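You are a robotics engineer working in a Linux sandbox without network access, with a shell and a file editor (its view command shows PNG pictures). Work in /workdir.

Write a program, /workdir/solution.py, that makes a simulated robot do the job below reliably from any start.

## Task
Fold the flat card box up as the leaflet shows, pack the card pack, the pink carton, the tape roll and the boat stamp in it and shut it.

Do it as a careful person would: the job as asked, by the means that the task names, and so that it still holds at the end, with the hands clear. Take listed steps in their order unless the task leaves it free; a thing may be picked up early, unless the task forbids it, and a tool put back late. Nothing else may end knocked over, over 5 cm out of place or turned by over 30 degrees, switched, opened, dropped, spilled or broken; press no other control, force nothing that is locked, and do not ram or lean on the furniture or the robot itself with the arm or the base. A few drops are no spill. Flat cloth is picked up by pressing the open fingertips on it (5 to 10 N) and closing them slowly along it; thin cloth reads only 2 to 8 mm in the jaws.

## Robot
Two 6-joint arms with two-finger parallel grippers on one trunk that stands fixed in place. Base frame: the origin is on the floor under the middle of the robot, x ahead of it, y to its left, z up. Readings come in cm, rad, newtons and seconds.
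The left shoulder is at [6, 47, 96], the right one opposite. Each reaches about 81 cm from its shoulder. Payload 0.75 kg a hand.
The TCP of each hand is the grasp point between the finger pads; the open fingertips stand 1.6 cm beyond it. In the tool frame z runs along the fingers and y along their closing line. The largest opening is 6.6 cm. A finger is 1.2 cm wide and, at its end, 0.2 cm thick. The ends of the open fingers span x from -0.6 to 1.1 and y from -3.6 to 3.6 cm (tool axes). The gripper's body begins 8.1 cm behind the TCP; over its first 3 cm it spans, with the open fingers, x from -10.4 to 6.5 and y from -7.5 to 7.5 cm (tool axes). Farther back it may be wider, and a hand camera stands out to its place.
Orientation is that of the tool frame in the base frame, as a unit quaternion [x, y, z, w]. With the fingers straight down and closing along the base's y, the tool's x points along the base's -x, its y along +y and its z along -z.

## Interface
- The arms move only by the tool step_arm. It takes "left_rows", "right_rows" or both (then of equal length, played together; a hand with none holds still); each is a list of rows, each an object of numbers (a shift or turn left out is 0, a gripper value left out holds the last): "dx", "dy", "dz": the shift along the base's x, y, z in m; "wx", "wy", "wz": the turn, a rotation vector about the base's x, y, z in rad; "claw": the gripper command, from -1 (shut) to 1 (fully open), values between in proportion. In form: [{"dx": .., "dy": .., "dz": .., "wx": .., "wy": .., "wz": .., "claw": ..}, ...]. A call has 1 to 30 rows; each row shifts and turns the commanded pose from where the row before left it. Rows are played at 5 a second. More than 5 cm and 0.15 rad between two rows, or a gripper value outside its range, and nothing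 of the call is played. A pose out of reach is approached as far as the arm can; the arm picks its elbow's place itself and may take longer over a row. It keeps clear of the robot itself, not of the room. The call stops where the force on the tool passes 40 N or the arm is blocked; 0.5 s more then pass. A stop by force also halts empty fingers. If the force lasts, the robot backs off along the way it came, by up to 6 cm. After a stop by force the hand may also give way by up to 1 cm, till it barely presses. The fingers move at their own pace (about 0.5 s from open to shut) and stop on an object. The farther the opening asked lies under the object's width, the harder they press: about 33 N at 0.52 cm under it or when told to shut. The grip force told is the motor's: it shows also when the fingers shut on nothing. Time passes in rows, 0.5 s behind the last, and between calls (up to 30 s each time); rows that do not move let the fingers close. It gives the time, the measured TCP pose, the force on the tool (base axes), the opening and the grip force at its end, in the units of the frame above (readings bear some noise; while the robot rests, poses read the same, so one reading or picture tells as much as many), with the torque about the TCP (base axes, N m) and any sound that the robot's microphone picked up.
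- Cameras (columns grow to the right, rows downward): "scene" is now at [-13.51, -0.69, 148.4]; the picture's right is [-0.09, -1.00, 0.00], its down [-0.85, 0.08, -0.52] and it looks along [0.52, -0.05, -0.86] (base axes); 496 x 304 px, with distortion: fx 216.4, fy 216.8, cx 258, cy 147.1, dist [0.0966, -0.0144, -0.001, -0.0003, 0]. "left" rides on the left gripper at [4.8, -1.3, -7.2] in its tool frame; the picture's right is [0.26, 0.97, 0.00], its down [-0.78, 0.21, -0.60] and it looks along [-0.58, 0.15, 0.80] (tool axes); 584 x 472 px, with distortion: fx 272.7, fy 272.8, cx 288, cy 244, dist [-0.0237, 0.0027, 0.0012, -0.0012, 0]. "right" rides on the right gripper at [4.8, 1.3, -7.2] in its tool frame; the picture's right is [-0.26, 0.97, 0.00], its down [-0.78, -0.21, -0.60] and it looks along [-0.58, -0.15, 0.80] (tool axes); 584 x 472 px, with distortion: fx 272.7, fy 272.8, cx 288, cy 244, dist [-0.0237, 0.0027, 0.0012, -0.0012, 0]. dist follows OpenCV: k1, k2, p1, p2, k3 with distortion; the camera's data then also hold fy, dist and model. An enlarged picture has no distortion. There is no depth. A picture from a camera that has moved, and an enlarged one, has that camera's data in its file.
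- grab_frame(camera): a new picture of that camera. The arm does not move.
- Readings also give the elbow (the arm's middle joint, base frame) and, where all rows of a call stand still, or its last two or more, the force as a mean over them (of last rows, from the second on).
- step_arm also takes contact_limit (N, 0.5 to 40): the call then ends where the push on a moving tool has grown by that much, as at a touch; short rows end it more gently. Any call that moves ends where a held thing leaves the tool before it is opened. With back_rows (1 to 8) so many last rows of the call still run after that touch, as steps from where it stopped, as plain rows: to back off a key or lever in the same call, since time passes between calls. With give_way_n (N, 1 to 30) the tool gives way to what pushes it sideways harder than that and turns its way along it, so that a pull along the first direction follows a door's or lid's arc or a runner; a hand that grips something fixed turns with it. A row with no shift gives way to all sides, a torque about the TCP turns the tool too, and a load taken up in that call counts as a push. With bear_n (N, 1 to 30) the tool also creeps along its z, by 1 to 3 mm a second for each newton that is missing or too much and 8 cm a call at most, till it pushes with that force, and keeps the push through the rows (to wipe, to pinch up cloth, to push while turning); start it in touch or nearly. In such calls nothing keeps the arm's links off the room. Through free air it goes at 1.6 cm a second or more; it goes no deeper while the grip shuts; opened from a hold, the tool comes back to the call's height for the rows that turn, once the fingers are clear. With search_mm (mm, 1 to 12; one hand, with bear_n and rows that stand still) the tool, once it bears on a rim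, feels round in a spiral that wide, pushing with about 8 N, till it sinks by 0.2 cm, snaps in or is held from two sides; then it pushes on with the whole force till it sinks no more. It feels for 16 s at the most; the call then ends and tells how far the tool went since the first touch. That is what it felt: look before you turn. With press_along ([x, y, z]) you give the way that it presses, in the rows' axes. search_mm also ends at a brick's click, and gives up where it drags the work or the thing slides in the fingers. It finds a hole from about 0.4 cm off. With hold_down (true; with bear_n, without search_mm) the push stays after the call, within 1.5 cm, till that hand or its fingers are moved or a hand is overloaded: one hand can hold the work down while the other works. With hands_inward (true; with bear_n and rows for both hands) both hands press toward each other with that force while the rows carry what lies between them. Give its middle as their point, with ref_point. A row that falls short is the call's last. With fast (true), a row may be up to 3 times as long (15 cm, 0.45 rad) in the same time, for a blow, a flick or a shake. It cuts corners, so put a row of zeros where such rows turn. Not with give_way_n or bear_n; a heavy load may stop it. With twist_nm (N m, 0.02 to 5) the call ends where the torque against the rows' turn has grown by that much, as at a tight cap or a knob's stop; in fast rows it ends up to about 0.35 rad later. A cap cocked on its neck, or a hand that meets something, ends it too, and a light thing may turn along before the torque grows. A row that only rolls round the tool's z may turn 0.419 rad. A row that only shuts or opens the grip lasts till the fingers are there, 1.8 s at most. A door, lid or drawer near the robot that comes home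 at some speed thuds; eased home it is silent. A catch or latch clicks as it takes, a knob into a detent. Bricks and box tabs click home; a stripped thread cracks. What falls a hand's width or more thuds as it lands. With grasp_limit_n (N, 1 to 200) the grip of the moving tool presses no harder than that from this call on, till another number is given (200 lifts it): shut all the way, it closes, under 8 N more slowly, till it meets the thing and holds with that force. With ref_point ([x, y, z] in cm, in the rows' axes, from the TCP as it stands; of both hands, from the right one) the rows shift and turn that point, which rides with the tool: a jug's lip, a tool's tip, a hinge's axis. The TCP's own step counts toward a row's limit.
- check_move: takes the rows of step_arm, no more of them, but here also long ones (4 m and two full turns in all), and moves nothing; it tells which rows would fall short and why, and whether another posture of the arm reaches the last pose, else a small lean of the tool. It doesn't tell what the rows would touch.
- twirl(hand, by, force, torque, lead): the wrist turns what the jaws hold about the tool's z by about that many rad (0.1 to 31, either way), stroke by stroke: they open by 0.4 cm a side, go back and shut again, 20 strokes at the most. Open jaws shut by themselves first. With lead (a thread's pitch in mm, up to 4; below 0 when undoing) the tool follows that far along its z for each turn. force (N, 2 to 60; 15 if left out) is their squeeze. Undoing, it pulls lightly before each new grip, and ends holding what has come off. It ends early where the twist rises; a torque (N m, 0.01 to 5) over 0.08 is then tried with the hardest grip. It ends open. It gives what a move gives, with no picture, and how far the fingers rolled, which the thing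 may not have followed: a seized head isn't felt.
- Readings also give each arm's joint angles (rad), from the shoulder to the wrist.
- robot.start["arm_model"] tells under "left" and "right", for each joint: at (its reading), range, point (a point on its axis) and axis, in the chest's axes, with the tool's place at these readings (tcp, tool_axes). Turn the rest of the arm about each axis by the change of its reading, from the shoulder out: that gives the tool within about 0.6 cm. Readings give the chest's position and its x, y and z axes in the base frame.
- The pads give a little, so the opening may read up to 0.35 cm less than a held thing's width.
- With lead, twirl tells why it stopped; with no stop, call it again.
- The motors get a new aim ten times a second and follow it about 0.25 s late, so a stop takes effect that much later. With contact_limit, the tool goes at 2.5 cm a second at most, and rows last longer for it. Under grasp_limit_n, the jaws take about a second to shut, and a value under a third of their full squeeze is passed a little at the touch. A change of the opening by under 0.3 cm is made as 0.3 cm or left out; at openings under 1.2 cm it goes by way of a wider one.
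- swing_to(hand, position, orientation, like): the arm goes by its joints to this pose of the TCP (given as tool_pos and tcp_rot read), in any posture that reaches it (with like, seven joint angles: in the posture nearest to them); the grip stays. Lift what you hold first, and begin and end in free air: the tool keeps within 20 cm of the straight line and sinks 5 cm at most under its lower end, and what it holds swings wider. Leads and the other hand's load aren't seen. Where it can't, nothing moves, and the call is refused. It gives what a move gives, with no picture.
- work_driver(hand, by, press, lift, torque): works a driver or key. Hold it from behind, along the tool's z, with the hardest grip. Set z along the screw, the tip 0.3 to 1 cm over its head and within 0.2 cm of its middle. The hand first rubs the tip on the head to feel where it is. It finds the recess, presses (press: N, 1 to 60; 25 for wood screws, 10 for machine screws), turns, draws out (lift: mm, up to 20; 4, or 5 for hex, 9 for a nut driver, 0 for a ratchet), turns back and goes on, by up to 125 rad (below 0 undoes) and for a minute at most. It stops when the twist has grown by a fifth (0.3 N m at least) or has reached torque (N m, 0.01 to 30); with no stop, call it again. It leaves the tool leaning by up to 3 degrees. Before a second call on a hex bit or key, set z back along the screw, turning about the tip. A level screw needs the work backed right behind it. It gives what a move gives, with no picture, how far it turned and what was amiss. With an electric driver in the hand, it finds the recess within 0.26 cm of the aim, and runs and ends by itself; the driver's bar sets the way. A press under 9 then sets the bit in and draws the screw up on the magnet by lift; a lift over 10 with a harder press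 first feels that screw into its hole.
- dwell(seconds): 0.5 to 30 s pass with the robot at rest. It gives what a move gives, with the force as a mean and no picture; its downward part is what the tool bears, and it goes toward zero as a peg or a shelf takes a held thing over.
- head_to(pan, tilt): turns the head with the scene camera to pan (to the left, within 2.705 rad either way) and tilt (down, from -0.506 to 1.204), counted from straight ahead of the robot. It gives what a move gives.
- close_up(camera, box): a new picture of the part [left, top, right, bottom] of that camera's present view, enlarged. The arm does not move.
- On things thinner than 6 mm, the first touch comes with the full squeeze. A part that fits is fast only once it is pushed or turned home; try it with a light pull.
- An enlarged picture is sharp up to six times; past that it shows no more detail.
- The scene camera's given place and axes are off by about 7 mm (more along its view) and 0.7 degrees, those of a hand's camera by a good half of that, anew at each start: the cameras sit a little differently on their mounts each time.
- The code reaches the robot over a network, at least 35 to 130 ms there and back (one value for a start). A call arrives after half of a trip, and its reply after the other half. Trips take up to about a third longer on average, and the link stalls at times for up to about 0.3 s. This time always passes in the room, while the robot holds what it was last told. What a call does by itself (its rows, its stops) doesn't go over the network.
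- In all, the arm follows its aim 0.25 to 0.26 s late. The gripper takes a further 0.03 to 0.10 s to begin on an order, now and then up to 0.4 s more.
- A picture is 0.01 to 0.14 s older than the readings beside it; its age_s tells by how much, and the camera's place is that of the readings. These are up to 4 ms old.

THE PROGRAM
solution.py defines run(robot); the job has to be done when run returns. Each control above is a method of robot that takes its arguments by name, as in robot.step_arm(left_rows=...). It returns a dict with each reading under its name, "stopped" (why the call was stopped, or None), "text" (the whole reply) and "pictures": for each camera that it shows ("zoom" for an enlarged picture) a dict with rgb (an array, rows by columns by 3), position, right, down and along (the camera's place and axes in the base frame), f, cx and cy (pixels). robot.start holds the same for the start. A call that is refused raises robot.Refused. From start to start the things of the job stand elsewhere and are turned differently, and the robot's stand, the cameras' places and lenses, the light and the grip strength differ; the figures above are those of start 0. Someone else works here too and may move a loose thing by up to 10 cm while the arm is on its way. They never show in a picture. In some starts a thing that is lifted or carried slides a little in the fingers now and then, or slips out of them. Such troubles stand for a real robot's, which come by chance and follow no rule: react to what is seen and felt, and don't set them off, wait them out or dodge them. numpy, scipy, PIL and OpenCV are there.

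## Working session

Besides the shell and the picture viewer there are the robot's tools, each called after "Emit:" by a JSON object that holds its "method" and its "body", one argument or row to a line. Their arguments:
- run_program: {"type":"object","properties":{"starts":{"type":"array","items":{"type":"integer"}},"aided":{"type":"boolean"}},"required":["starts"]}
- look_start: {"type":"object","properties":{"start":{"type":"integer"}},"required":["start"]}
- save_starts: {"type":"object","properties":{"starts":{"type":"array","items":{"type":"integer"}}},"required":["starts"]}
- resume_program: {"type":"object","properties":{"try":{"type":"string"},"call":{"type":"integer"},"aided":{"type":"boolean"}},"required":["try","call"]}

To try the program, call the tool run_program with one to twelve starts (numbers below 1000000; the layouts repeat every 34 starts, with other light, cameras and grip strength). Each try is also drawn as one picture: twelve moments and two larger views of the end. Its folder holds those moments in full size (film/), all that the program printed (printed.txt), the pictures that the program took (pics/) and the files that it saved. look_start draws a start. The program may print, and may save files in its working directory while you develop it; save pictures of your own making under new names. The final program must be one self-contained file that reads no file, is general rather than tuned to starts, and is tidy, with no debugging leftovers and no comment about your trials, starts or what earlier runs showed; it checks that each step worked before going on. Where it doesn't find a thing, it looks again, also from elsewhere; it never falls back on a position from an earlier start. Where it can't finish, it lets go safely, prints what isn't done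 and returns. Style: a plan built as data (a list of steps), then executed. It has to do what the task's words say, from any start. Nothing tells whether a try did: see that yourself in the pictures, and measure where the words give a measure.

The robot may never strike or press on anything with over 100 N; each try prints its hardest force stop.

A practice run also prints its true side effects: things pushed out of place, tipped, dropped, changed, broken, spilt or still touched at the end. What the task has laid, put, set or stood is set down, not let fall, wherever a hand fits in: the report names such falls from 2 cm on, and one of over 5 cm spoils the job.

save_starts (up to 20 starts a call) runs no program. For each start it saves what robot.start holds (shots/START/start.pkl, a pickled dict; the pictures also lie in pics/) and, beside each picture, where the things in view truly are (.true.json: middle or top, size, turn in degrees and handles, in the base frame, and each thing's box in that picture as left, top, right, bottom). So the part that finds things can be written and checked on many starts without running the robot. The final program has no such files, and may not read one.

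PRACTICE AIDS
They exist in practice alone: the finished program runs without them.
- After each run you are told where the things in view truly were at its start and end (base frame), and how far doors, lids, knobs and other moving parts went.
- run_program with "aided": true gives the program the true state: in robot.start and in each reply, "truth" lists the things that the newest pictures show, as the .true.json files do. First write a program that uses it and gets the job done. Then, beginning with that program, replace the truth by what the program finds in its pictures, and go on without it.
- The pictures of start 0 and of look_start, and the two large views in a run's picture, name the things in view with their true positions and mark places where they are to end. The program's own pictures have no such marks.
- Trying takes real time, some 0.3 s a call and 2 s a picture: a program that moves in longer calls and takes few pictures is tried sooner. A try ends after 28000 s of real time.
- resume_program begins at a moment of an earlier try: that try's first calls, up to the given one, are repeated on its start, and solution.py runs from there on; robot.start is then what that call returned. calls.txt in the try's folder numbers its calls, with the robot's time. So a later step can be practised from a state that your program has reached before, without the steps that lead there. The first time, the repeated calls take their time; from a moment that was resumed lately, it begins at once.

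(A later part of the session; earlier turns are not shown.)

Emit:
{"method": "run_program", "body": {
  "starts": [2,11,14,0,3,5,6,9,16,17],
  "aided": true
}}

```text
start 2: the program ran to its end; ended at 1323 s after 662 calls; force stops 1, the hardest at 40 N; side effects: none; picture: runs/076_start2/film.png
truly, at the start (base frame, cm): flat card box middle [36.9, 12.2, 74.1], turned -53.0 degrees; card pack middle [60.3, -2.9, 75.7], turned -55.0 degrees; flat card box inside top [37.1, 12.3, 74.3], turned -53.0 degrees; pink carton middle [65.0, -10.6, 75.7], turned -66.0 degrees; tape roll middle [51.9, -7.4, 75.7], turned 121.0 degrees; boat stamp middle [56.3, -14.7, 75.7], turned -49.0 degrees; flat card box front wall middle [29.9, 6.9, 74.1], turned to -0.0 degrees (shut 90.0, open 0.0); flat card box wall top middle [27.9, 5.4, 74.1], turned to -0.0 degrees (shut 90.0, open 0.0); flat card box right front ear middle [36.3, -1.8, 74.1], turned to -0.0 degrees (shut 90.0, open 0.0); flat card box inner wall middle [26.0, 3.9, 74.1], turned to 0.0 degrees (shut 90.0, open 0.0); flat card box right side middle [43.5, 3.6, 74.1], turned to 0.0 degrees (shut 90.0, open 0.0); flat card box left side middle [30.3, 20.8, 74.1], turned to 0.0 degrees (shut 90.0, open 0.0); flat card box left front ear middle [23.2, 15.3, 74.1], turned to -0.0 degrees (shut 90.0, open 0.0); flat card box back wall middle [43.9, 17.6, 74.1], turned to -0.0 degrees (shut 90.0, open 0.0); flat card box right back ear middle [50.4, 9.0, 74.1], turned to 0.0 degrees (shut 90.0, open 0.0); goods board middle [57.8, -8.5, 74.4], turned -59.0 degrees
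truly, at the end (base frame, cm): flat card box middle [34.0, 1.1, 74.1], turned -22.0 degrees; card pack middle [60.2, -3.1, 75.7], turned -54.0 degrees; flat card box inside top [34.1, 1.2, 74.3], turned -22.0 degrees; pink carton middle [65.0, -10.7, 75.7], turned -65.0 degrees; tape roll middle [51.9, -7.6, 75.7], turned 122.0 degrees; boat stamp middle [56.4, -14.9, 75.7], turned -48.0 degrees; flat card box left lid wing middle [31.5, 20.9, 74.5], turned to 1.1 degrees (shut 90.0, open 0.0); flat card box lid flap middle [43.4, 24.2, 74.6], turned to 0.3 degrees (shut 90.0, open 0.0); flat card box lid middle [40.5, 16.9, 74.5], turned to -1.2 degrees (shut 90.0, open 0.0); flat card box left back ear middle [30.6, 9.2, 76.3], turned to 91.3 degrees (shut 90.0, open 0.0); flat card box wall top middle [31.6, -4.8, 78.5], turned to 83.4 degrees (shut 90.0, open 0.0); flat card box front wall middle [31.5, -5.1, 76.3], turned to 89.4 degrees (shut 90.0, open 0.0); flat card box inner wall middle [31.8, -4.5, 76.4], turned to 95.6 degrees (shut 90.0, open 0.0); flat card box back wall middle [37.3, 9.2, 74.2], turned to 2.4 degrees (shut 90.0, open 0.0); striped hand towel middle [29.0, 66.1, 75.7], its own corners [[32.5, 55.5, 74.3], [21.1, 64.1, 74.1], [29.4, 71.5, 79.1], [36.8, 68.2, 74.1]], 36% lying open; flat card box left front ear middle [26.1, -2.6, 76.4], turned to 89.5 degrees (shut 90.0, open 0.0)
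truly, parts that move: flat card box front wall turns from 90 (shut) to 0 (open) degrees: -0 at the start, -2.1 to 95.7 on the way, 89.4 at the end; flat card box wall top turns from 90 (shut) to 0 (open) degrees: -0 at the start, -1.1 to 97.9 on the way, 83.4 at the end; flat card box right front ear turns from 90 (shut) to 0 (open) degrees: -0 at the start, -54.7 to 129 on the way, 89.5 at the end; flat card box inner wall turns from 90 (shut) to 0 (open) degrees: 0 at the start, -1.3 to 108.9 on the way, 95.6 at the end; flat card box right side turns from 90 (shut) to 0 (open) degrees: 0 at the start, 0 to 154.5 on the way, 88.7 at the end; flat card box left side turns from 90 (shut) to 0 (open) degrees: 0 at the start, -0.1 to 151.8 on the way, 88.7 at the end; flat card box left front ear turns from 90 (shut) to 0 (open) degrees: -0 at the start, -45.5 to 135 on the way, 89.5 at the end; flat card box back wall turns from 90 (shut) to 0 (open) degrees: -0 at the start, -0.1 to 10 on the way, 2.4 at the end
Letting go: the right hand was stopped.
Stopped: dev stop. Not done: raise the back wall; bend the left lid wing; bend the right lid wing; crease the left lid wing; crease the right lid wing; bend the lid flap; draw the board with the goods nearer; pack the card pack; pack the pink carton; pack the tape roll; pack the boat stamp; put the board back; shut the lid; press the lid home

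start 11: the program ran to its end; ended at 1392 s after 683 calls; force stops 1, the hardest at 49 N; side effects: none; picture: runs/076_start11/film.png
truly, at the start (base frame, cm): flat card box middle [35.0, 13.1, 74.1], turned -50.0 degrees; card pack middle [57.0, -2.3, 75.7], turned -39.0 degrees; flat card box inside top [35.1, 13.2, 74.3], turned -50.0 degrees; pink carton middle [63.5, -8.5, 75.7], turned -50.0 degrees; tape roll middle [50.1, -8.9, 75.7], turned 137.0 degrees; boat stamp middle [56.3, -14.7, 75.7], turned -33.0 degrees; flat card box front wall middle [28.3, 7.4, 74.1], turned to -0.0 degrees (shut 90.0, open 0.0); flat card box wall top middle [26.3, 5.8, 74.1], turned to -0.0 degrees (shut 90.0, open 0.0); flat card box right side middle [42.0, 4.8, 74.1], turned to 0.0 degrees (shut 90.0, open 0.0); flat card box back wall middle [41.8, 18.8, 74.1], turned to -0.0 degrees (shut 90.0, open 0.0); flat card box left side middle [28.1, 21.4, 74.1], turned to 0.0 degrees (shut 90.0, open 0.0); flat card box inner wall middle [24.5, 4.2, 74.1], turned to 0.0 degrees (shut 90.0, open 0.0); flat card box right front ear middle [35.0, -1.0, 74.1], turned to -0.0 degrees (shut 90.0, open 0.0); flat card box left front ear middle [21.2, 15.5, 74.1], turned to -0.0 degrees (shut 90.0, open 0.0); flat card box right back ear middle [48.7, 10.4, 74.1], turned to 0.0 degrees (shut 90.0, open 0.0); flat card box left back ear middle [34.8, 27.0, 74.1], turned to 0.0 degrees (shut 90.0, open 0.0)
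truly, at the end (base frame, cm): flat card box middle [33.4, 1.5, 74.1], turned -17.0 degrees; card pack middle [57.0, -2.3, 75.7], turned -39.0 degrees; flat card box inside top [33.5, 1.6, 74.3], turned -17.0 degrees; pink carton middle [63.5, -8.5, 75.7], turned -50.0 degrees; tape roll middle [50.1, -8.9, 75.7], turned 137.0 degrees; boat stamp middle [56.3, -14.7, 75.7], turned -33.0 degrees; flat card box wall top middle [31.6, -4.6, 78.5], turned to 83.2 degrees (shut 90.0, open 0.0); flat card box front wall middle [31.5, -4.9, 76.3], turned to 89.4 degrees (shut 90.0, open 0.0); flat card box left lid wing middle [29.2, 21.0, 74.3], turned to 1.0 degrees (shut 90.0, open 0.0); flat card box inner wall middle [31.7, -4.2, 76.4], turned to 95.8 degrees (shut 90.0, open 0.0); flat card box lid flap middle [40.7, 25.4, 74.3], turned to 0.5 degrees (shut 90.0, open 0.0); flat card box left front ear middle [25.9, -2.8, 76.4], turned to 89.5 degrees (shut 90.0, open 0.0); striped hand towel middle [29.0, 66.1, 75.7], its own corners [[32.5, 55.5, 74.3], [21.1, 64.1, 74.1], [29.4, 71.5, 79.1], [36.8, 68.2, 74.1]], 36% lying open; flat card box lid middle [38.4, 17.8, 74.3], turned to -1.3 degrees (shut 90.0, open 0.0); flat card box right side middle [41.8, -1.1, 76.3], turned to 88.7 degrees (shut 90.0, open 0.0); flat card box left back ear middle [29.3, 9.3, 76.3], turned to 90.9 degrees (shut 90.0, open 0.0)
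truly, parts that move: flat card box front wall turns from 90 (shut) to 0 (open) degrees: -0 at the start, -2.6 to 92.7 on the way, 89.4 at the end; flat card box wall top turns from 90 (shut) to 0 (open) degrees: -0 at the start, -1.5 to 100.8 on the way, 83.2 at the end; flat card box right side turns from 90 (shut) to 0 (open) degrees: 0 at the start, 0 to 151.5 on the way, 88.7 at the end; flat card box back wall turns from 90 (shut) to 0 (open) degrees: -0 at the start, -0.2 to 9.9 on the way, 1.5 at the end; flat card box left side turns from 90 (shut) to 0 (open) degrees: 0 at the start, -0.1 to 150.8 on the way, 88.7 at the end; flat card box inner wall turns from 90 (shut) to 0 (open) degrees: 0 at the start, -2.1 to 108.4 on the way, 95.8 at the end; flat card box right front ear turns from 90 (shut) to 0 (open) degrees: -0 at the start, -44.2 to 132.2 on the way, 89.5 at the end; flat card box left front ear turns from 90 (shut) to 0 (open) degrees: -0 at the start, -42.1 to 132.4 on the way, 89.5 at the end
Letting go: the right hand was stopped.
Stopped: dev stop. Not done: raise the back wall; bend the left lid wing; bend the right lid wing; crease the left lid wing; crease the right lid wing; bend the lid flap; draw the board with the goods nearer; pack the card pack; pack the pink carton; pack the tape roll; pack the boat stamp; put the board back; shut the lid; press the lid home

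start 14: the program ran to its end; ended at 1283 s after 635 calls; force stops 1, the hardest at 41 N; side effects: none; picture: runs/076_start14/film.png
truly, at the start (base frame, cm): flat card box middle [36.7, 11.2, 74.1], turned -45.0 degrees; card pack middle [58.5, -1.2, 75.7], turned -49.0 degrees; flat card box inside top [36.8, 11.3, 74.3], turned -45.0 degrees; pink carton middle [63.8, -8.4, 75.7], turned -60.0 degrees; tape roll middle [50.6, -6.4, 75.7], turned 127.0 degrees; boat stamp middle [55.6, -13.3, 75.7], turned -43.0 degrees; flat card box right front ear middle [38.0, -2.9, 74.1], turned to -0.0 degrees (shut 90.0, open 0.0); flat card box left side middle [29.1, 18.8, 74.1], turned to 0.0 degrees (shut 90.0, open 0.0); flat card box left front ear middle [22.7, 12.4, 74.1], turned to -0.0 degrees (shut 90.0, open 0.0); goods board middle [56.6, -7.0, 74.4], turned -53.0 degrees; flat card box left back ear middle [35.2, 25.0, 74.1], turned to 0.0 degrees (shut 90.0, open 0.0); flat card box inner wall middle [27.0, 1.4, 74.1], turned to 0.0 degrees (shut 90.0, open 0.0); flat card box front wall middle [30.5, 4.9, 74.1], turned to -0.0 degrees (shut 90.0, open 0.0); flat card box back wall middle [42.9, 17.4, 74.1], turned to -0.0 degrees (shut 90.0, open 0.0); flat card box right side middle [44.4, 3.5, 74.1], turned to 0.0 degrees (shut 90.0, open 0.0); flat card box wall top middle [28.7, 3.1, 74.1], turned to -0.0 degrees (shut 90.0, open 0.0)
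truly, at the end (base frame, cm): flat card box middle [33.5, 2.2, 74.1], turned -18.0 degrees; card pack middle [58.5, -2.2, 75.7], turned -44.0 degrees; flat card box inside top [33.6, 2.4, 74.3], turned -18.0 degrees; pink carton middle [64.5, -8.9, 75.7], turned -55.0 degrees; tape roll middle [51.1, -8.1, 75.7], turned 131.0 degrees; boat stamp middle [56.8, -14.4, 75.7], turned -38.0 degrees; flat card box left lid wing middle [29.7, 21.8, 74.5], turned to 1.1 degrees (shut 90.0, open 0.0); flat card box lid flap middle [41.4, 25.9, 74.7], turned to 0.4 degrees (shut 90.0, open 0.0); flat card box lid middle [38.9, 18.5, 74.5], turned to -1.4 degrees (shut 90.0, open 0.0); flat card box left back ear middle [29.6, 10.2, 76.3], turned to 89.8 degrees (shut 90.0, open 0.0); flat card box wall top middle [31.5, -3.8, 78.5], turned to 83.7 degrees (shut 90.0, open 0.0); flat card box back wall middle [36.3, 10.6, 74.2], turned to 2.6 degrees (shut 90.0, open 0.0); striped hand towel middle [29.0, 66.1, 75.7], its own corners [[32.5, 55.5, 74.3], [21.1, 64.1, 74.1], [29.4, 71.5, 79.1], [36.8, 68.2, 74.1]], 36% lying open; flat card box front wall middle [31.4, -4.1, 76.3], turned to 89.3 degrees (shut 90.0, open 0.0); flat card box inner wall middle [31.7, -3.5, 76.4], turned to 95.3 degrees (shut 90.0, open 0.0); flat card box right lid wing middle [48.3, 15.6, 74.5], turned to 0.2 degrees (shut 90.0, open 0.0)
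truly, parts that move: flat card box right front ear turns from 90 (shut) to 0 (open) degrees: -0 at the start, -51 to 172 on the way, 89.5 at the end; flat card box left side turns from 90 (shut) to 0 (open) degrees: 0 at the start, 0 to 152.7 on the way, 88.7 at the end; flat card box left front ear turns from 90 (shut) to 0 (open) degrees: -0 at the start, -48.3 to 172 on the way, 89.5 at the end; flat card box left back ear turns from 90 (shut) to 0 (open) degrees: 0 at the start, -48.3 to 172 on the way, 89.8 at the end; flat card box inner wall turns from 90 (shut) to 0 (open) degrees: 0 at the start, -1.5 to 108.6 on the way, 95.3 at the end; flat card box front wall turns from 90 (shut) to 0 (open) degrees: -0 at the start, -2.6 to 91.6 on the way, 89.3 at the end; flat card box back wall turns from 90 (shut) to 0 (open) degrees: -0 at the start, -0 to 9.7 on the way, 2.6 at the end; flat card box right side turns from 90 (shut) to 0 (open) degrees: 0 at the start, 0 to 153.4 on the way, 88.7 at the end
Letting go: the right hand was stopped.
Stopped: dev stop. Not done: raise the back wall; bend the left lid wing; bend the right lid wing; crease the left lid wing; crease the right lid wing; bend the lid flap; draw the board with the goods nearer; pack the card pack; pack the pink carton; pack the tape roll; pack the boat stamp; put the board back; shut the lid; press the lid home

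start 0: the program ran to its end; ended at 1329 s after 688 calls; force stops 2, the hardest at 48 N; side effects: none; picture: runs/076_start0/film.png
truly, at the start (base frame, cm): flat card box middle [35.0, 12.6, 74.1], turned -33.0 degrees; card pack middle [58.3, -3.3, 75.7], turned -46.0 degrees; flat card box inside top [35.1, 12.7, 74.3], turned -33.0 degrees; pink carton middle [64.1, -10.2, 75.7], turned -57.0 degrees; tape roll middle [50.7, -9.1, 75.7], turned 130.0 degrees; boat stamp middle [56.2, -15.6, 75.7], turned -40.0 degrees; flat card box back wall middle [39.7, 20.0, 74.1], turned to -0.0 degrees (shut 90.0, open 0.0); flat card box right side middle [44.1, 6.7, 74.1], turned to 0.0 degrees (shut 90.0, open 0.0); flat card box right back ear middle [48.8, 14.1, 74.1], turned to 0.0 degrees (shut 90.0, open 0.0); flat card box front wall middle [30.2, 5.1, 74.1], turned to -0.0 degrees (shut 90.0, open 0.0); flat card box lid middle [44.2, 27.0, 74.1], turned to -0.0 degrees (shut 90.0, open 0.0); flat card box left side middle [25.9, 18.4, 74.1], turned to 0.0 degrees (shut 90.0, open 0.0); flat card box left back ear middle [30.6, 25.8, 74.1], turned to 0.0 degrees (shut 90.0, open 0.0); flat card box right front ear middle [39.2, -0.9, 74.1], turned to -0.0 degrees (shut 90.0, open 0.0); flat card box right lid wing middle [52.6, 22.0, 74.1], turned to 0.0 degrees (shut 90.0, open 0.0); flat card box wall top middle [28.9, 3.0, 74.1], turned to -0.0 degrees (shut 90.0, open 0.0)
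truly, at the end (base frame, cm): flat card box middle [33.5, 1.6, 74.1], turned -22.0 degrees; card pack middle [58.3, -3.3, 75.7], turned -46.0 degrees; flat card box inside top [33.6, 1.8, 74.3], turned -22.0 degrees; pink carton middle [64.1, -10.2, 75.7], turned -57.0 degrees; tape roll middle [50.7, -9.1, 75.7], turned 130.0 degrees; boat stamp middle [56.2, -15.6, 75.7], turned -40.0 degrees; flat card box left lid wing middle [30.9, 21.4, 74.6], turned to 1.1 degrees (shut 90.0, open 0.0); flat card box wall top middle [31.2, -4.3, 78.5], turned to 82.7 degrees (shut 90.0, open 0.0); flat card box lid flap middle [42.8, 24.8, 74.8], turned to 0.3 degrees (shut 90.0, open 0.0); flat card box front wall middle [31.1, -4.6, 76.3], turned to 89.4 degrees (shut 90.0, open 0.0); flat card box inner wall middle [31.3, -3.9, 76.4], turned to 96.3 degrees (shut 90.0, open 0.0); flat card box left front ear middle [25.6, -2.0, 76.4], turned to 89.5 degrees (shut 90.0, open 0.0); striped hand towel middle [29.0, 66.1, 75.7], its own corners [[32.5, 55.5, 74.3], [21.1, 64.1, 74.1], [29.4, 71.5, 79.1], [36.8, 68.2, 74.1]], 36% lying open; flat card box lid middle [39.9, 17.5, 74.5], turned to -1.2 degrees (shut 90.0, open 0.0); flat card box right side middle [41.6, -1.6, 76.3], turned to 88.7 degrees (shut 90.0, open 0.0); flat card box left back ear middle [30.1, 10.0, 76.3], turned to 86.0 degrees (shut 90.0, open 0.0)
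truly, parts that move: flat card box back wall turns from 90 (shut) to 0 (open) degrees: -0 at the start, -0 to 10.9 on the way, 2.9 at the end; flat card box right side turns from 90 (shut) to 0 (open) degrees: 0 at the start, 0 to 154.1 on the way, 88.7 at the end; flat card box right back ear turns from 90 (shut) to 0 (open) degrees: 0 at the start, -53.4 to 172 on the way, 90.4 at the end; flat card box front wall turns from 90 (shut) to 0 (open) degrees: -0 at the start, -3.2 to 91.5 on the way, 89.4 at the end; flat card box lid turns from 90 (shut) to 0 (open) degrees: -0 at the start, -1.7 to 3.6 on the way, -1.2 at the end; flat card box left side turns from 90 (shut) to 0 (open) degrees: 0 at the start, -0.1 to 152.6 on the way, 88.7 at the end; flat card box left back ear turns from 90 (shut) to 0 (open) degrees: 0 at the start, -47.7 to 172.1 on the way, 86 at the end; flat card box right front ear turns from 90 (shut) to 0 (open) degrees: -0 at the start, -53.5 to 172 on the way, 89.5 at the end
Letting go: the right hand was stopped.
Letting go: the right hand was stopped.
Stopped: dev stop. Not done: raise the back wall; bend the left lid wing; bend the right lid wing; crease the left lid wing; crease the right lid wing; bend the lid flap; draw the board with the goods nearer; pack the card pack; pack the pink carton; pack the tape roll; pack the boat stamp; put the board back; shut the lid; press the lid home

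start 3: the program ran to its end; ended at 1410 s after 707 calls; force stops 2, the hardest at 40 N; side effects: none; picture: runs/076_start3/film.png
truly, at the start (base frame, cm): flat card box middle [37.2, 11.5, 74.1], turned -45.0 degrees; card pack middle [58.1, -3.0, 75.7], turned -45.0 degrees; flat card box inside top [37.3, 11.6, 74.3], turned -45.0 degrees; pink carton middle [64.0, -9.8, 75.7], turned -56.0 degrees; tape roll middle [50.6, -8.8, 75.7], turned 131.0 degrees; boat stamp middle [56.2, -15.3, 75.7], turned -39.0 degrees; flat card box front wall middle [31.0, 5.2, 74.1], turned to -0.0 degrees (shut 90.0, open 0.0); flat card box wall top middle [29.2, 3.5, 74.1], turned to -0.0 degrees (shut 90.0, open 0.0); flat card box left side middle [29.6, 19.1, 74.1], turned to 0.0 degrees (shut 90.0, open 0.0); flat card box left front ear middle [23.2, 12.7, 74.1], turned to -0.0 degrees (shut 90.0, open 0.0); flat card box inner wall middle [27.5, 1.7, 74.1], turned to 0.0 degrees (shut 90.0, open 0.0); flat card box back wall middle [43.5, 17.7, 74.1], turned to -0.0 degrees (shut 90.0, open 0.0); flat card box right side middle [44.9, 3.8, 74.1], turned to 0.0 degrees (shut 90.0, open 0.0); flat card box right front ear middle [38.5, -2.6, 74.1], turned to -0.0 degrees (shut 90.0, open 0.0); flat card box left back ear middle [35.8, 25.3, 74.1], turned to 0.0 degrees (shut 90.0, open 0.0); flat card box right back ear middle [51.0, 10.0, 74.1], turned to 0.0 degrees (shut 90.0, open 0.0)
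truly, at the end (base frame, cm): flat card box middle [33.9, 1.3, 74.1], turned -21.0 degrees; card pack middle [58.1, -3.0, 75.7], turned -45.0 degrees; flat card box inside top [33.9, 1.4, 74.3], turned -21.0 degrees; pink carton middle [64.0, -9.8, 75.7], turned -56.0 degrees; tape roll middle [50.6, -8.8, 75.7], turned 131.0 degrees; boat stamp middle [56.2, -15.3, 75.7], turned -39.0 degrees; flat card box left lid wing middle [30.9, 21.0, 74.4], turned to 1.0 degrees (shut 90.0, open 0.0); flat card box lid flap middle [42.7, 24.6, 74.4], turned to 0.3 degrees (shut 90.0, open 0.0); flat card box lid middle [39.9, 17.3, 74.3], turned to -1.3 degrees (shut 90.0, open 0.0); flat card box wall top middle [31.6, -4.7, 78.5], turned to 83.1 degrees (shut 90.0, open 0.0); flat card box left back ear middle [30.2, 9.4, 76.3], turned to 90.4 degrees (shut 90.0, open 0.0); flat card box front wall middle [31.5, -5.0, 76.3], turned to 89.4 degrees (shut 90.0, open 0.0); flat card box inner wall middle [31.7, -4.3, 76.4], turned to 95.9 degrees (shut 90.0, open 0.0); flat card box back wall middle [37.0, 9.5, 74.2], turned to 1.7 degrees (shut 90.0, open 0.0); flat card box left front ear middle [26.0, -2.6, 76.4], turned to 89.5 degrees (shut 90.0, open 0.0); striped hand towel middle [29.0, 66.1, 75.7], its own corners [[32.5, 55.5, 74.3], [21.1, 64.1, 74.1], [29.4, 71.5, 79.1], [36.8, 68.2, 74.1]], 36% lying open
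truly, parts that move: flat card box front wall turns from 90 (shut) to 0 (open) degrees: -0 at the start, -3.2 to 93.5 on the way, 89.4 at the end; flat card box wall top turns from 90 (shut) to 0 (open) degrees: -0 at the start, -1.5 to 97.3 on the way, 83.1 at the end; flat card box left side turns from 90 (shut) to 0 (open) degrees: 0 at the start, -0.1 to 149.5 on the way, 88.8 at the end; flat card box left front ear turns from 90 (shut) to 0 (open) degrees: -0 at the start, -37.5 to 172.1 on the way, 89.5 at the end; flat card box inner wall turns from 90 (shut) to 0 (open) degrees: 0 at the start, -1.5 to 109.8 on the way, 95.9 at the end; flat card box back wall turns from 90 (shut) to 0 (open) degrees: -0 at the start, -0.1 to 10.2 on the way, 1.7 at the end; flat card box right side turns from 90 (shut) to 0 (open) degrees: 0 at the start, 0 to 152.9 on the way, 88.8 at the end; flat card box right front ear turns from 90 (shut) to 0 (open) degrees: -0 at the start, -49 to 172 on the way, 89.5 at the end
Letting go: the right hand was stopped.
Letting go: the right hand was stopped.
Stopped: dev stop. Not done: raise the back wall; bend the left lid wing; bend the right lid wing; crease the left lid wing; crease the right lid wing; bend the lid flap; draw the board with the goods nearer; pack the card pack; pack the pink carton; pack the tape roll; pack the boat stamp; put the board back; shut the lid; press the lid home

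start 5: the program ran to its end; ended at 1367 s after 690 calls; force stops 1, the hardest at 40 N; side effects: none; picture: runs/076_start5/film.png
truly, at the start (base frame, cm): flat card box middle [37.8, 10.8, 74.1], turned -38.0 degrees; card pack middle [57.1, -4.1, 75.7], turned -25.0 degrees; flat card box inside top [37.9, 10.9, 74.3], turned -38.0 degrees; pink carton middle [65.0, -8.5, 75.7], turned -36.0 degrees; tape roll middle [52.1, -12.2, 75.7], turned 151.0 degrees; boat stamp middle [59.5, -16.3, 75.7], turned -19.0 degrees; flat card box front wall middle [32.4, 3.8, 74.1], turned to -0.0 degrees (shut 90.0, open 0.0); flat card box left side middle [29.2, 17.4, 74.1], turned to 0.0 degrees (shut 90.0, open 0.0); flat card box wall top middle [30.8, 1.9, 74.1], turned to -0.0 degrees (shut 90.0, open 0.0); flat card box left front ear middle [23.7, 10.3, 74.1], turned to -0.0 degrees (shut 90.0, open 0.0); flat card box back wall middle [43.2, 17.8, 74.1], turned to -0.0 degrees (shut 90.0, open 0.0); flat card box inner wall middle [29.3, -0.1, 74.1], turned to 0.0 degrees (shut 90.0, open 0.0); flat card box left back ear middle [34.6, 24.3, 74.1], turned to 0.0 degrees (shut 90.0, open 0.0); flat card box right side middle [46.3, 4.2, 74.1], turned to 0.0 degrees (shut 90.0, open 0.0); flat card box right front ear middle [40.8, -2.9, 74.1], turned to -0.0 degrees (shut 90.0, open 0.0); flat card box right back ear middle [51.7, 11.1, 74.1], turned to 0.0 degrees (shut 90.0, open 0.0)
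truly, at the end (base frame, cm): flat card box middle [35.3, 0.6, 74.1], turned -24.0 degrees; card pack middle [57.1, -4.1, 75.7], turned -25.0 degrees; flat card box inside top [35.4, 0.7, 74.3], turned -24.0 degrees; pink carton middle [65.0, -8.5, 75.7], turned -36.0 degrees; tape roll middle [52.1, -12.2, 75.7], turned 151.0 degrees; boat stamp middle [59.5, -16.3, 75.7], turned -19.0 degrees; flat card box left lid wing middle [33.6, 20.5, 74.5], turned to 1.0 degrees (shut 90.0, open 0.0); flat card box lid flap middle [45.6, 23.3, 74.7], turned to 0.4 degrees (shut 90.0, open 0.0); flat card box lid middle [42.4, 16.2, 74.5], turned to -0.9 degrees (shut 90.0, open 0.0); flat card box wall top middle [32.7, -5.2, 78.5], turned to 82.2 degrees (shut 90.0, open 0.0); flat card box left back ear middle [32.5, 9.7, 76.3], turned to 71.5 degrees (shut 90.0, open 0.0); flat card box front wall middle [32.6, -5.5, 76.3], turned to 89.4 degrees (shut 90.0, open 0.0); flat card box inner wall middle [32.9, -4.9, 76.4], turned to 96.8 degrees (shut 90.0, open 0.0); striped hand towel middle [29.0, 66.1, 75.7], its own corners [[32.5, 55.5, 74.3], [21.1, 64.1, 74.1], [29.4, 71.5, 79.1], [36.8, 68.2, 74.1]], 36% lying open; flat card box left front ear middle [27.3, -2.7, 76.4], turned to 89.5 degrees (shut 90.0, open 0.0); flat card box back wall middle [39.0, 8.6, 74.2], turned to 2.5 degrees (shut 90.0, open 0.0)
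truly, parts that move: flat card box front wall turns from 90 (shut) to 0 (open) degrees: -0 at the start, -3.1 to 92.2 on the way, 89.4 at the end; flat card box left side turns from 90 (shut) to 0 (open) degrees: 0 at the start, -0.1 to 150.5 on the way, 88.7 at the end; flat card box wall top turns from 90 (shut) to 0 (open) degrees: -0 at the start, -1.5 to 94.7 on the way, 82.2 at the end; flat card box left front ear turns from 90 (shut) to 0 (open) degrees: -0 at the start, -40.8 to 172.1 on the way, 89.5 at the end; flat card box back wall turns from 90 (shut) to 0 (open) degrees: -0 at the start, -0.1 to 10.2 on the way, 2.5 at the end; flat card box inner wall turns from 90 (shut) to 0 (open) degrees: 0 at the start, -1.5 to 119.4 on the way, 96.8 at the end; flat card box left back ear turns from 90 (shut) to 0 (open) degrees: 0 at the start, -40.8 to 172 on the way, 71.5 at the end; flat card box right side turns from 90 (shut) to 0 (open) degrees: 0 at the start, 0 to 153 on the way, 88.7 at the end
Letting go: the right hand was stopped.
Stopped: dev stop. Not done: raise the back wall; bend the left lid wing; bend the right lid wing; crease the left lid wing; crease the right lid wing; bend the lid flap; draw the board with the goods nearer; pack the card pack; pack the pink carton; pack the tape roll; pack the boat stamp; put the board back; shut the lid; press the lid home

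start 6: the program ran to its end; ended at 1276 s after 660 calls; force stops 1, the hardest at 47 N; side effects: none; picture: runs/076_start6/film.png
truly, at the start (base frame, cm): flat card box middle [36.4, 12.9, 74.1], turned -64.0 degrees; card pack middle [58.8, -3.7, 75.7], turned -45.0 degrees; flat card box inside top [36.6, 13.0, 74.3], turned -64.0 degrees; pink carton middle [64.7, -10.5, 75.7], turned -56.0 degrees; tape roll middle [51.3, -9.5, 75.7], turned 131.0 degrees; boat stamp middle [56.8, -15.9, 75.7], turned -39.0 degrees; flat card box front wall middle [28.5, 9.0, 74.1], turned to -0.0 degrees (shut 90.0, open 0.0); flat card box wall top middle [26.2, 7.9, 74.1], turned to -0.0 degrees (shut 90.0, open 0.0); flat card box right side middle [41.2, 3.2, 74.1], turned to 0.0 degrees (shut 90.0, open 0.0); flat card box inner wall middle [24.1, 6.8, 74.1], turned to 0.0 degrees (shut 90.0, open 0.0); flat card box right front ear middle [33.1, -0.8, 74.1], turned to -0.0 degrees (shut 90.0, open 0.0); flat card box back wall middle [44.3, 16.8, 74.1], turned to -0.0 degrees (shut 90.0, open 0.0); flat card box left side middle [31.6, 22.6, 74.1], turned to 0.0 degrees (shut 90.0, open 0.0); flat card box left front ear middle [23.5, 18.6, 74.1], turned to -0.0 degrees (shut 90.0, open 0.0); flat card box right back ear middle [49.0, 7.1, 74.1], turned to 0.0 degrees (shut 90.0, open 0.0); flat card box left back ear middle [39.5, 26.4, 74.1], turned to 0.0 degrees (shut 90.0, open 0.0)
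truly, at the end (base frame, cm): flat card box middle [33.3, 1.8, 74.1], turned -20.0 degrees; card pack middle [58.8, -3.7, 75.7], turned -45.0 degrees; flat card box inside top [33.4, 1.9, 74.3], turned -20.0 degrees; pink carton middle [64.7, -10.5, 75.7], turned -56.0 degrees; tape roll middle [51.3, -9.5, 75.7], turned 131.0 degrees; boat stamp middle [56.8, -15.9, 75.7], turned -39.0 degrees; flat card box left lid wing middle [30.0, 21.4, 74.4], turned to 1.1 degrees (shut 90.0, open 0.0); flat card box lid flap middle [41.7, 25.3, 74.5], turned to 0.5 degrees (shut 90.0, open 0.0); flat card box lid middle [39.1, 17.9, 74.4], turned to -1.4 degrees (shut 90.0, open 0.0); flat card box left back ear middle [29.6, 9.9, 76.3], turned to 87.1 degrees (shut 90.0, open 0.0); flat card box wall top middle [31.2, -4.2, 78.5], turned to 85.4 degrees (shut 90.0, open 0.0); flat card box front wall middle [31.1, -4.5, 76.3], turned to 89.3 degrees (shut 90.0, open 0.0); flat card box back wall middle [36.3, 10.1, 74.2], turned to 2.2 degrees (shut 90.0, open 0.0); flat card box inner wall middle [31.3, -3.9, 76.4], turned to 93.6 degrees (shut 90.0, open 0.0); striped hand towel middle [29.0, 66.1, 75.7], its own corners [[32.5, 55.5, 74.3], [21.1, 64.1, 74.1], [29.4, 71.5, 79.1], [36.8, 68.2, 74.1]], 36% lying open; flat card box left front ear middle [25.6, -2.2, 76.4], turned to 89.5 degrees (shut 90.0, open 0.0)
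truly, parts that move: flat card box front wall turns from 90 (shut) to 0 (open) degrees: -0 at the start, -3.1 to 93.9 on the way, 89.3 at the end; flat card box wall top turns from 90 (shut) to 0 (open) degrees: -0 at the start, -1.8 to 98.5 on the way, 85.4 at the end; flat card box right side turns from 90 (shut) to 0 (open) degrees: 0 at the start, 0 to 156.1 on the way, 88.8 at the end; flat card box inner wall turns from 90 (shut) to 0 (open) degrees: 0 at the start, -2 to 108.6 on the way, 93.6 at the end; flat card box right front ear turns from 90 (shut) to 0 (open) degrees: -0 at the start, -59.7 to 128.4 on the way, 89.5 at the end; flat card box back wall turns from 90 (shut) to 0 (open) degrees: -0 at the start, -0 to 9.8 on the way, 2.2 at the end; flat card box left side turns from 90 (shut) to 0 (open) degrees: 0 at the start, -0.1 to 150.6 on the way, 88.8 at the end; flat card box left front ear turns from 90 (shut) to 0 (open) degrees: -0 at the start, -41.4 to 136.6 on the way, 89.5 at the end
Letting go: the right hand was stopped.
Stopped: dev stop. Not done: raise the back wall; bend the left lid wing; bend the right lid wing; crease the left lid wing; crease the right lid wing; bend the lid flap; draw the board with the goods nearer; pack the card pack; pack the pink carton; pack the tape roll; pack the boat stamp; put the board back; shut the lid; press the lid home

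start 9: the program ran to its end; ended at 1336 s after 687 calls; force stops 2, the hardest at 44 N; side effects: none; picture: runs/076_start9/film.png
truly, at the start (base frame, cm): flat card box middle [36.4, 10.5, 74.1], turned -53.0 degrees; card pack middle [55.4, -2.1, 75.7], turned -32.0 degrees; flat card box inside top [36.5, 10.6, 74.3], turned -53.0 degrees; pink carton middle [62.6, -7.4, 75.7], turned -43.0 degrees; tape roll middle [49.3, -9.4, 75.7], turned 144.0 degrees; boat stamp middle [56.2, -14.5, 75.7], turned -26.0 degrees; flat card box front wall middle [29.3, 5.3, 74.1], turned to -0.0 degrees (shut 90.0, open 0.0); flat card box right front ear middle [35.6, -3.5, 74.1], turned to -0.0 degrees (shut 90.0, open 0.0); flat card box wall top middle [27.3, 3.8, 74.1], turned to -0.0 degrees (shut 90.0, open 0.0); flat card box left side middle [30.0, 19.2, 74.1], turned to 0.0 degrees (shut 90.0, open 0.0); flat card box back wall middle [43.5, 15.8, 74.1], turned to -0.0 degrees (shut 90.0, open 0.0); flat card box inner wall middle [25.3, 2.3, 74.1], turned to 0.0 degrees (shut 90.0, open 0.0); flat card box left front ear middle [22.7, 13.8, 74.1], turned to -0.0 degrees (shut 90.0, open 0.0); flat card box right side middle [42.8, 1.8, 74.1], turned to 0.0 degrees (shut 90.0, open 0.0); flat card box left back ear middle [37.0, 24.4, 74.1], turned to 0.0 degrees (shut 90.0, open 0.0); flat card box right back ear middle [49.9, 7.1, 74.1], turned to 0.0 degrees (shut 90.0, open 0.0)
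truly, at the end (base frame, cm): flat card box middle [33.0, 1.4, 74.1], turned -19.0 degrees; card pack middle [55.4, -2.1, 75.7], turned -32.0 degrees; flat card box inside top [33.1, 1.6, 74.3], turned -19.0 degrees; pink carton middle [62.6, -7.4, 75.7], turned -43.0 degrees; tape roll middle [49.3, -9.4, 75.7], turned 144.0 degrees; boat stamp middle [56.2, -14.5, 75.7], turned -26.0 degrees; flat card box left lid wing middle [29.4, 21.0, 74.8], turned to 1.0 degrees (shut 90.0, open 0.0); flat card box wall top middle [31.0, -4.6, 78.5], turned to 84.7 degrees (shut 90.0, open 0.0); flat card box lid flap middle [41.1, 25.0, 75.1], turned to 0.3 degrees (shut 90.0, open 0.0); flat card box front wall middle [30.9, -4.9, 76.3], turned to 89.3 degrees (shut 90.0, open 0.0); flat card box inner wall middle [31.1, -4.2, 76.4], turned to 94.3 degrees (shut 90.0, open 0.0); flat card box left front ear middle [25.3, -2.7, 76.4], turned to 89.5 degrees (shut 90.0, open 0.0); striped hand towel middle [29.0, 66.1, 75.7], its own corners [[32.5, 55.5, 74.3], [21.1, 64.1, 74.1], [29.4, 71.5, 79.1], [36.8, 68.2, 74.1]], 36% lying open; flat card box lid middle [38.6, 17.6, 74.7], turned to -1.1 degrees (shut 90.0, open 0.0); flat card box left back ear middle [29.2, 9.6, 76.3], turned to 85.8 degrees (shut 90.0, open 0.0); flat card box right side middle [41.3, -1.4, 76.3], turned to 88.8 degrees (shut 90.0, open 0.0)
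truly, parts that move: flat card box front wall turns from 90 (shut) to 0 (open) degrees: -0 at the start, -3.2 to 90.7 on the way, 89.3 at the end; flat card box right front ear turns from 90 (shut) to 0 (open) degrees: -0 at the start, -45.4 to 120.9 on the way, 89.5 at the end; flat card box wall top turns from 90 (shut) to 0 (open) degrees: -0 at the start, -1.5 to 116.3 on the way, 84.7 at the end; flat card box left side turns from 90 (shut) to 0 (open) degrees: 0 at the start, 0 to 155.2 on the way, 88.8 at the end; flat card box back wall turns from 90 (shut) to 0 (open) degrees: -0 at the start, -0 to 11 on the way, 3.8 at the end; flat card box inner wall turns from 90 (shut) to 0 (open) degrees: 0 at the start, -1.5 to 110.8 on the way, 94.3 at the end; flat card box left front ear turns from 90 (shut) to 0 (open) degrees: -0 at the start, -57.4 to 145 on the way, 89.5 at the end; flat card box right side turns from 90 (shut) to 0 (open) degrees: 0 at the start, 0 to 151.7 on the way, 88.8 at the end
Letting go: the right hand was stopped.
Letting go: the right hand was stopped.
Stopped: dev stop. Not done: raise the back wall; bend the left lid wing; bend the right lid wing; crease the left lid wing; crease the right lid wing; bend the lid flap; draw the board with the goods nearer; pack the card pack; pack the pink carton; pack the tape roll; pack the boat stamp; put the board back; shut the lid; press the lid home

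start 16: the program ran to its end; ended at 1303 s after 654 calls; force stops 1, the hardest at 41 N; side effects: none; picture: runs/076_start16/film.png
truly, at the start (base frame, cm): flat card box middle [37.8, 10.7, 74.1], turned -40.0 degrees; card pack middle [56.6, -4.2, 75.7], turned -26.0 degrees; flat card box inside top [37.9, 10.8, 74.3], turned -40.0 degrees; pink carton middle [64.4, -8.6, 75.7], turned -37.0 degrees; tape roll middle [51.5, -12.2, 75.7], turned 150.0 degrees; boat stamp middle [58.9, -16.4, 75.7], turned -20.0 degrees; flat card box back wall middle [43.5, 17.5, 74.1], turned to -0.0 degrees (shut 90.0, open 0.0); flat card box left back ear middle [35.2, 24.4, 74.1], turned to 0.0 degrees (shut 90.0, open 0.0); flat card box left side middle [29.5, 17.7, 74.1], turned to 0.0 degrees (shut 90.0, open 0.0); flat card box lid middle [48.8, 23.8, 74.1], turned to -0.0 degrees (shut 90.0, open 0.0); flat card box left lid wing middle [41.5, 30.3, 74.1], turned to 0.0 degrees (shut 90.0, open 0.0); flat card box front wall middle [32.1, 4.0, 74.1], turned to -0.0 degrees (shut 90.0, open 0.0); flat card box right back ear middle [51.7, 10.5, 74.1], turned to 0.0 degrees (shut 90.0, open 0.0); flat card box left front ear middle [23.7, 10.8, 74.1], turned to -0.0 degrees (shut 90.0, open 0.0); flat card box right side middle [46.1, 3.7, 74.1], turned to 0.0 degrees (shut 90.0, open 0.0); flat card box wall top middle [30.5, 2.1, 74.1], turned to -0.0 degrees (shut 90.0, open 0.0)
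truly, at the end (base frame, cm): flat card box middle [33.7, 0.9, 74.1], turned -21.0 degrees; card pack middle [56.6, -4.2, 75.7], turned -26.0 degrees; flat card box inside top [33.8, 1.0, 74.3], turned -21.0 degrees; pink carton middle [64.4, -8.6, 75.7], turned -37.0 degrees; tape roll middle [51.5, -12.2, 75.7], turned 150.0 degrees; boat stamp middle [58.9, -16.4, 75.7], turned -20.0 degrees; flat card box left lid wing middle [30.6, 20.6, 74.8], turned to 1.1 degrees (shut 90.0, open 0.0); flat card box lid flap middle [42.5, 24.2, 75.2], turned to 0.4 degrees (shut 90.0, open 0.0); flat card box lid middle [39.7, 16.9, 74.8], turned to -1.2 degrees (shut 90.0, open 0.0); flat card box wall top middle [31.5, -5.1, 78.5], turned to 84.1 degrees (shut 90.0, open 0.0); flat card box left back ear middle [30.1, 9.0, 76.3], turned to 89.9 degrees (shut 90.0, open 0.0); flat card box front wall middle [31.4, -5.4, 76.3], turned to 89.3 degrees (shut 90.0, open 0.0); flat card box inner wall middle [31.6, -4.7, 76.4], turned to 94.9 degrees (shut 90.0, open 0.0); flat card box left front ear middle [25.9, -3.0, 76.4], turned to 89.5 degrees (shut 90.0, open 0.0); flat card box back wall middle [36.8, 9.1, 74.3], turned to 4.3 degrees (shut 90.0, open 0.0); striped hand towel middle [29.0, 66.1, 75.7], its own corners [[32.5, 55.5, 74.3], [21.1, 64.1, 74.1], [29.4, 71.5, 79.1], [36.8, 68.2, 74.1]], 36% lying open
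truly, parts that move: flat card box back wall turns from 90 (shut) to 0 (open) degrees: -0 at the start, -0 to 11.5 on the way, 4.3 at the end; flat card box left back ear turns from 90 (shut) to 0 (open) degrees: 0 at the start, -61.5 to 172 on the way, 89.9 at the end; flat card box left side turns from 90 (shut) to 0 (open) degrees: 0 at the start, 0 to 156.5 on the way, 88.8 at the end; flat card box lid turns from 90 (shut) to 0 (open) degrees: -0 at the start, -1.7 to 3 on the way, -1.2 at the end; flat card box left lid wing turns from 90 (shut) to 0 (open) degrees: 0 at the start, 0 to 3.4 on the way, 1.1 at the end; flat card box front wall turns from 90 (shut) to 0 (open) degrees: -0 at the start, -3.2 to 91.5 on the way, 89.3 at the end; flat card box right back ear turns from 90 (shut) to 0 (open) degrees: 0 at the start, -45.4 to 172 on the way, 90.7 at the end; flat card box left front ear turns from 90 (shut) to 0 (open) degrees: -0 at the start, -61.6 to 172.1 on the way, 89.5 at the end
Letting go: the right hand was stopped.
Stopped: dev stop. Not done: raise the back wall; bend the left lid wing; bend the right lid wing; crease the left lid wing; crease the right lid wing; bend the lid flap; draw the board with the goods nearer; pack the card pack; pack the pink carton; pack the tape roll; pack the boat stamp; put the board back; shut the lid; press the lid home

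start 17: the program ran to its end; ended at 1346 s after 693 calls; force stops 2, the hardest at 40 N; side effects: none; picture: runs/076_start17/film.png
truly, at the start (base frame, cm): flat card box middle [33.8, 13.9, 74.1], turned -49.0 degrees; card pack middle [58.1, -4.9, 75.7], turned -44.0 degrees; flat card box inside top [33.9, 14.0, 74.3], turned -49.0 degrees; pink carton middle [64.1, -11.6, 75.7], turned -55.0 degrees; tape roll middle [50.7, -10.9, 75.7], turned 132.0 degrees; boat stamp middle [56.4, -17.2, 75.7], turned -38.0 degrees; flat card box front wall middle [27.2, 8.1, 74.1], turned to -0.0 degrees (shut 90.0, open 0.0); flat card box back wall middle [40.4, 19.7, 74.1], turned to -0.0 degrees (shut 90.0, open 0.0); flat card box wall top middle [25.3, 6.4, 74.1], turned to -0.0 degrees (shut 90.0, open 0.0); flat card box left side middle [26.6, 22.0, 74.1], turned to 0.0 degrees (shut 90.0, open 0.0); flat card box right side middle [40.9, 5.8, 74.1], turned to 0.0 degrees (shut 90.0, open 0.0); flat card box inner wall middle [23.4, 4.8, 74.1], turned to 0.0 degrees (shut 90.0, open 0.0); flat card box left front ear middle [19.9, 16.0, 74.1], turned to -0.0 degrees (shut 90.0, open 0.0); flat card box right front ear middle [34.1, -0.2, 74.1], turned to -0.0 degrees (shut 90.0, open 0.0); flat card box left back ear middle [33.2, 27.8, 74.1], turned to 0.0 degrees (shut 90.0, open 0.0); flat card box right back ear middle [47.5, 11.6, 74.1], turned to 0.0 degrees (shut 90.0, open 0.0)
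truly, at the end (base frame, cm): flat card box middle [33.5, 1.6, 74.1], turned -21.0 degrees; card pack middle [58.1, -4.9, 75.7], turned -44.0 degrees; flat card box inside top [33.6, 1.8, 74.3], turned -21.0 degrees; pink carton middle [64.1, -11.6, 75.7], turned -55.0 degrees; tape roll middle [50.7, -10.9, 75.7], turned 132.0 degrees; boat stamp middle [56.4, -17.2, 75.7], turned -38.0 degrees; flat card box left lid wing middle [30.7, 21.4, 74.6], turned to 1.1 degrees (shut 90.0, open 0.0); flat card box lid flap middle [42.6, 24.9, 74.8], turned to 0.3 degrees (shut 90.0, open 0.0); flat card box lid middle [39.8, 17.6, 74.5], turned to -1.3 degrees (shut 90.0, open 0.0); flat card box left back ear middle [30.0, 10.0, 76.3], turned to 86.2 degrees (shut 90.0, open 0.0); flat card box wall top middle [31.2, -4.3, 78.5], turned to 81.1 degrees (shut 90.0, open 0.0); flat card box front wall middle [31.1, -4.6, 76.3], turned to 89.4 degrees (shut 90.0, open 0.0); flat card box inner wall middle [31.3, -3.9, 76.4], turned to 97.8 degrees (shut 90.0, open 0.0); flat card box back wall middle [36.7, 9.9, 74.3], turned to 2.9 degrees (shut 90.0, open 0.0); flat card box left front ear middle [25.6, -2.1, 76.4], turned to 89.5 degrees (shut 90.0, open 0.0); flat card box left side middle [25.4, 4.8, 76.3], turned to 88.6 degrees (shut 90.0, open 0.0)
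truly, parts that move: flat card box front wall turns from 90 (shut) to 0 (open) degrees: -0 at the start, -3 to 94.9 on the way, 89.4 at the end; flat card box back wall turns from 90 (shut) to 0 (open) degrees: -0 at the start, -0.1 to 11.3 on the way, 2.9 at the end; flat card box wall top turns from 90 (shut) to 0 (open) degrees: -0 at the start, -1.5 to 98.2 on the way, 81.1 at the end; flat card box left side turns from 90 (shut) to 0 (open) degrees: 0 at the start, -0.1 to 148.8 on the way, 88.6 at the end; flat card box right side turns from 90 (shut) to 0 (open) degrees: 0 at the start, 0 to 153.5 on the way, 88.6 at the end; flat card box inner wall turns from 90 (shut) to 0 (open) degrees: 0 at the start, -1.5 to 108.8 on the way, 97.8 at the end; flat card box left front ear turns from 90 (shut) to 0 (open) degrees: -0 at the start, -34.4 to 130.6 on the way, 89.5 at the end; flat card box right front ear turns from 90 (shut) to 0 (open) degrees: -0 at the start, -51.3 to 131 on the way, 89.5 at the end
Letting go: the right hand was stopped.
Letting go: the right hand was stopped.
Stopped: dev stop. Not done: raise the back wall; bend the left lid wing; bend the right lid wing; crease the left lid wing; crease the right lid wing; bend the lid flap; draw the board with the goods nearer; pack the card pack; pack the pink carton; pack the tape roll; pack the boat stamp; put the board back; shut the lid; press the lid home
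```

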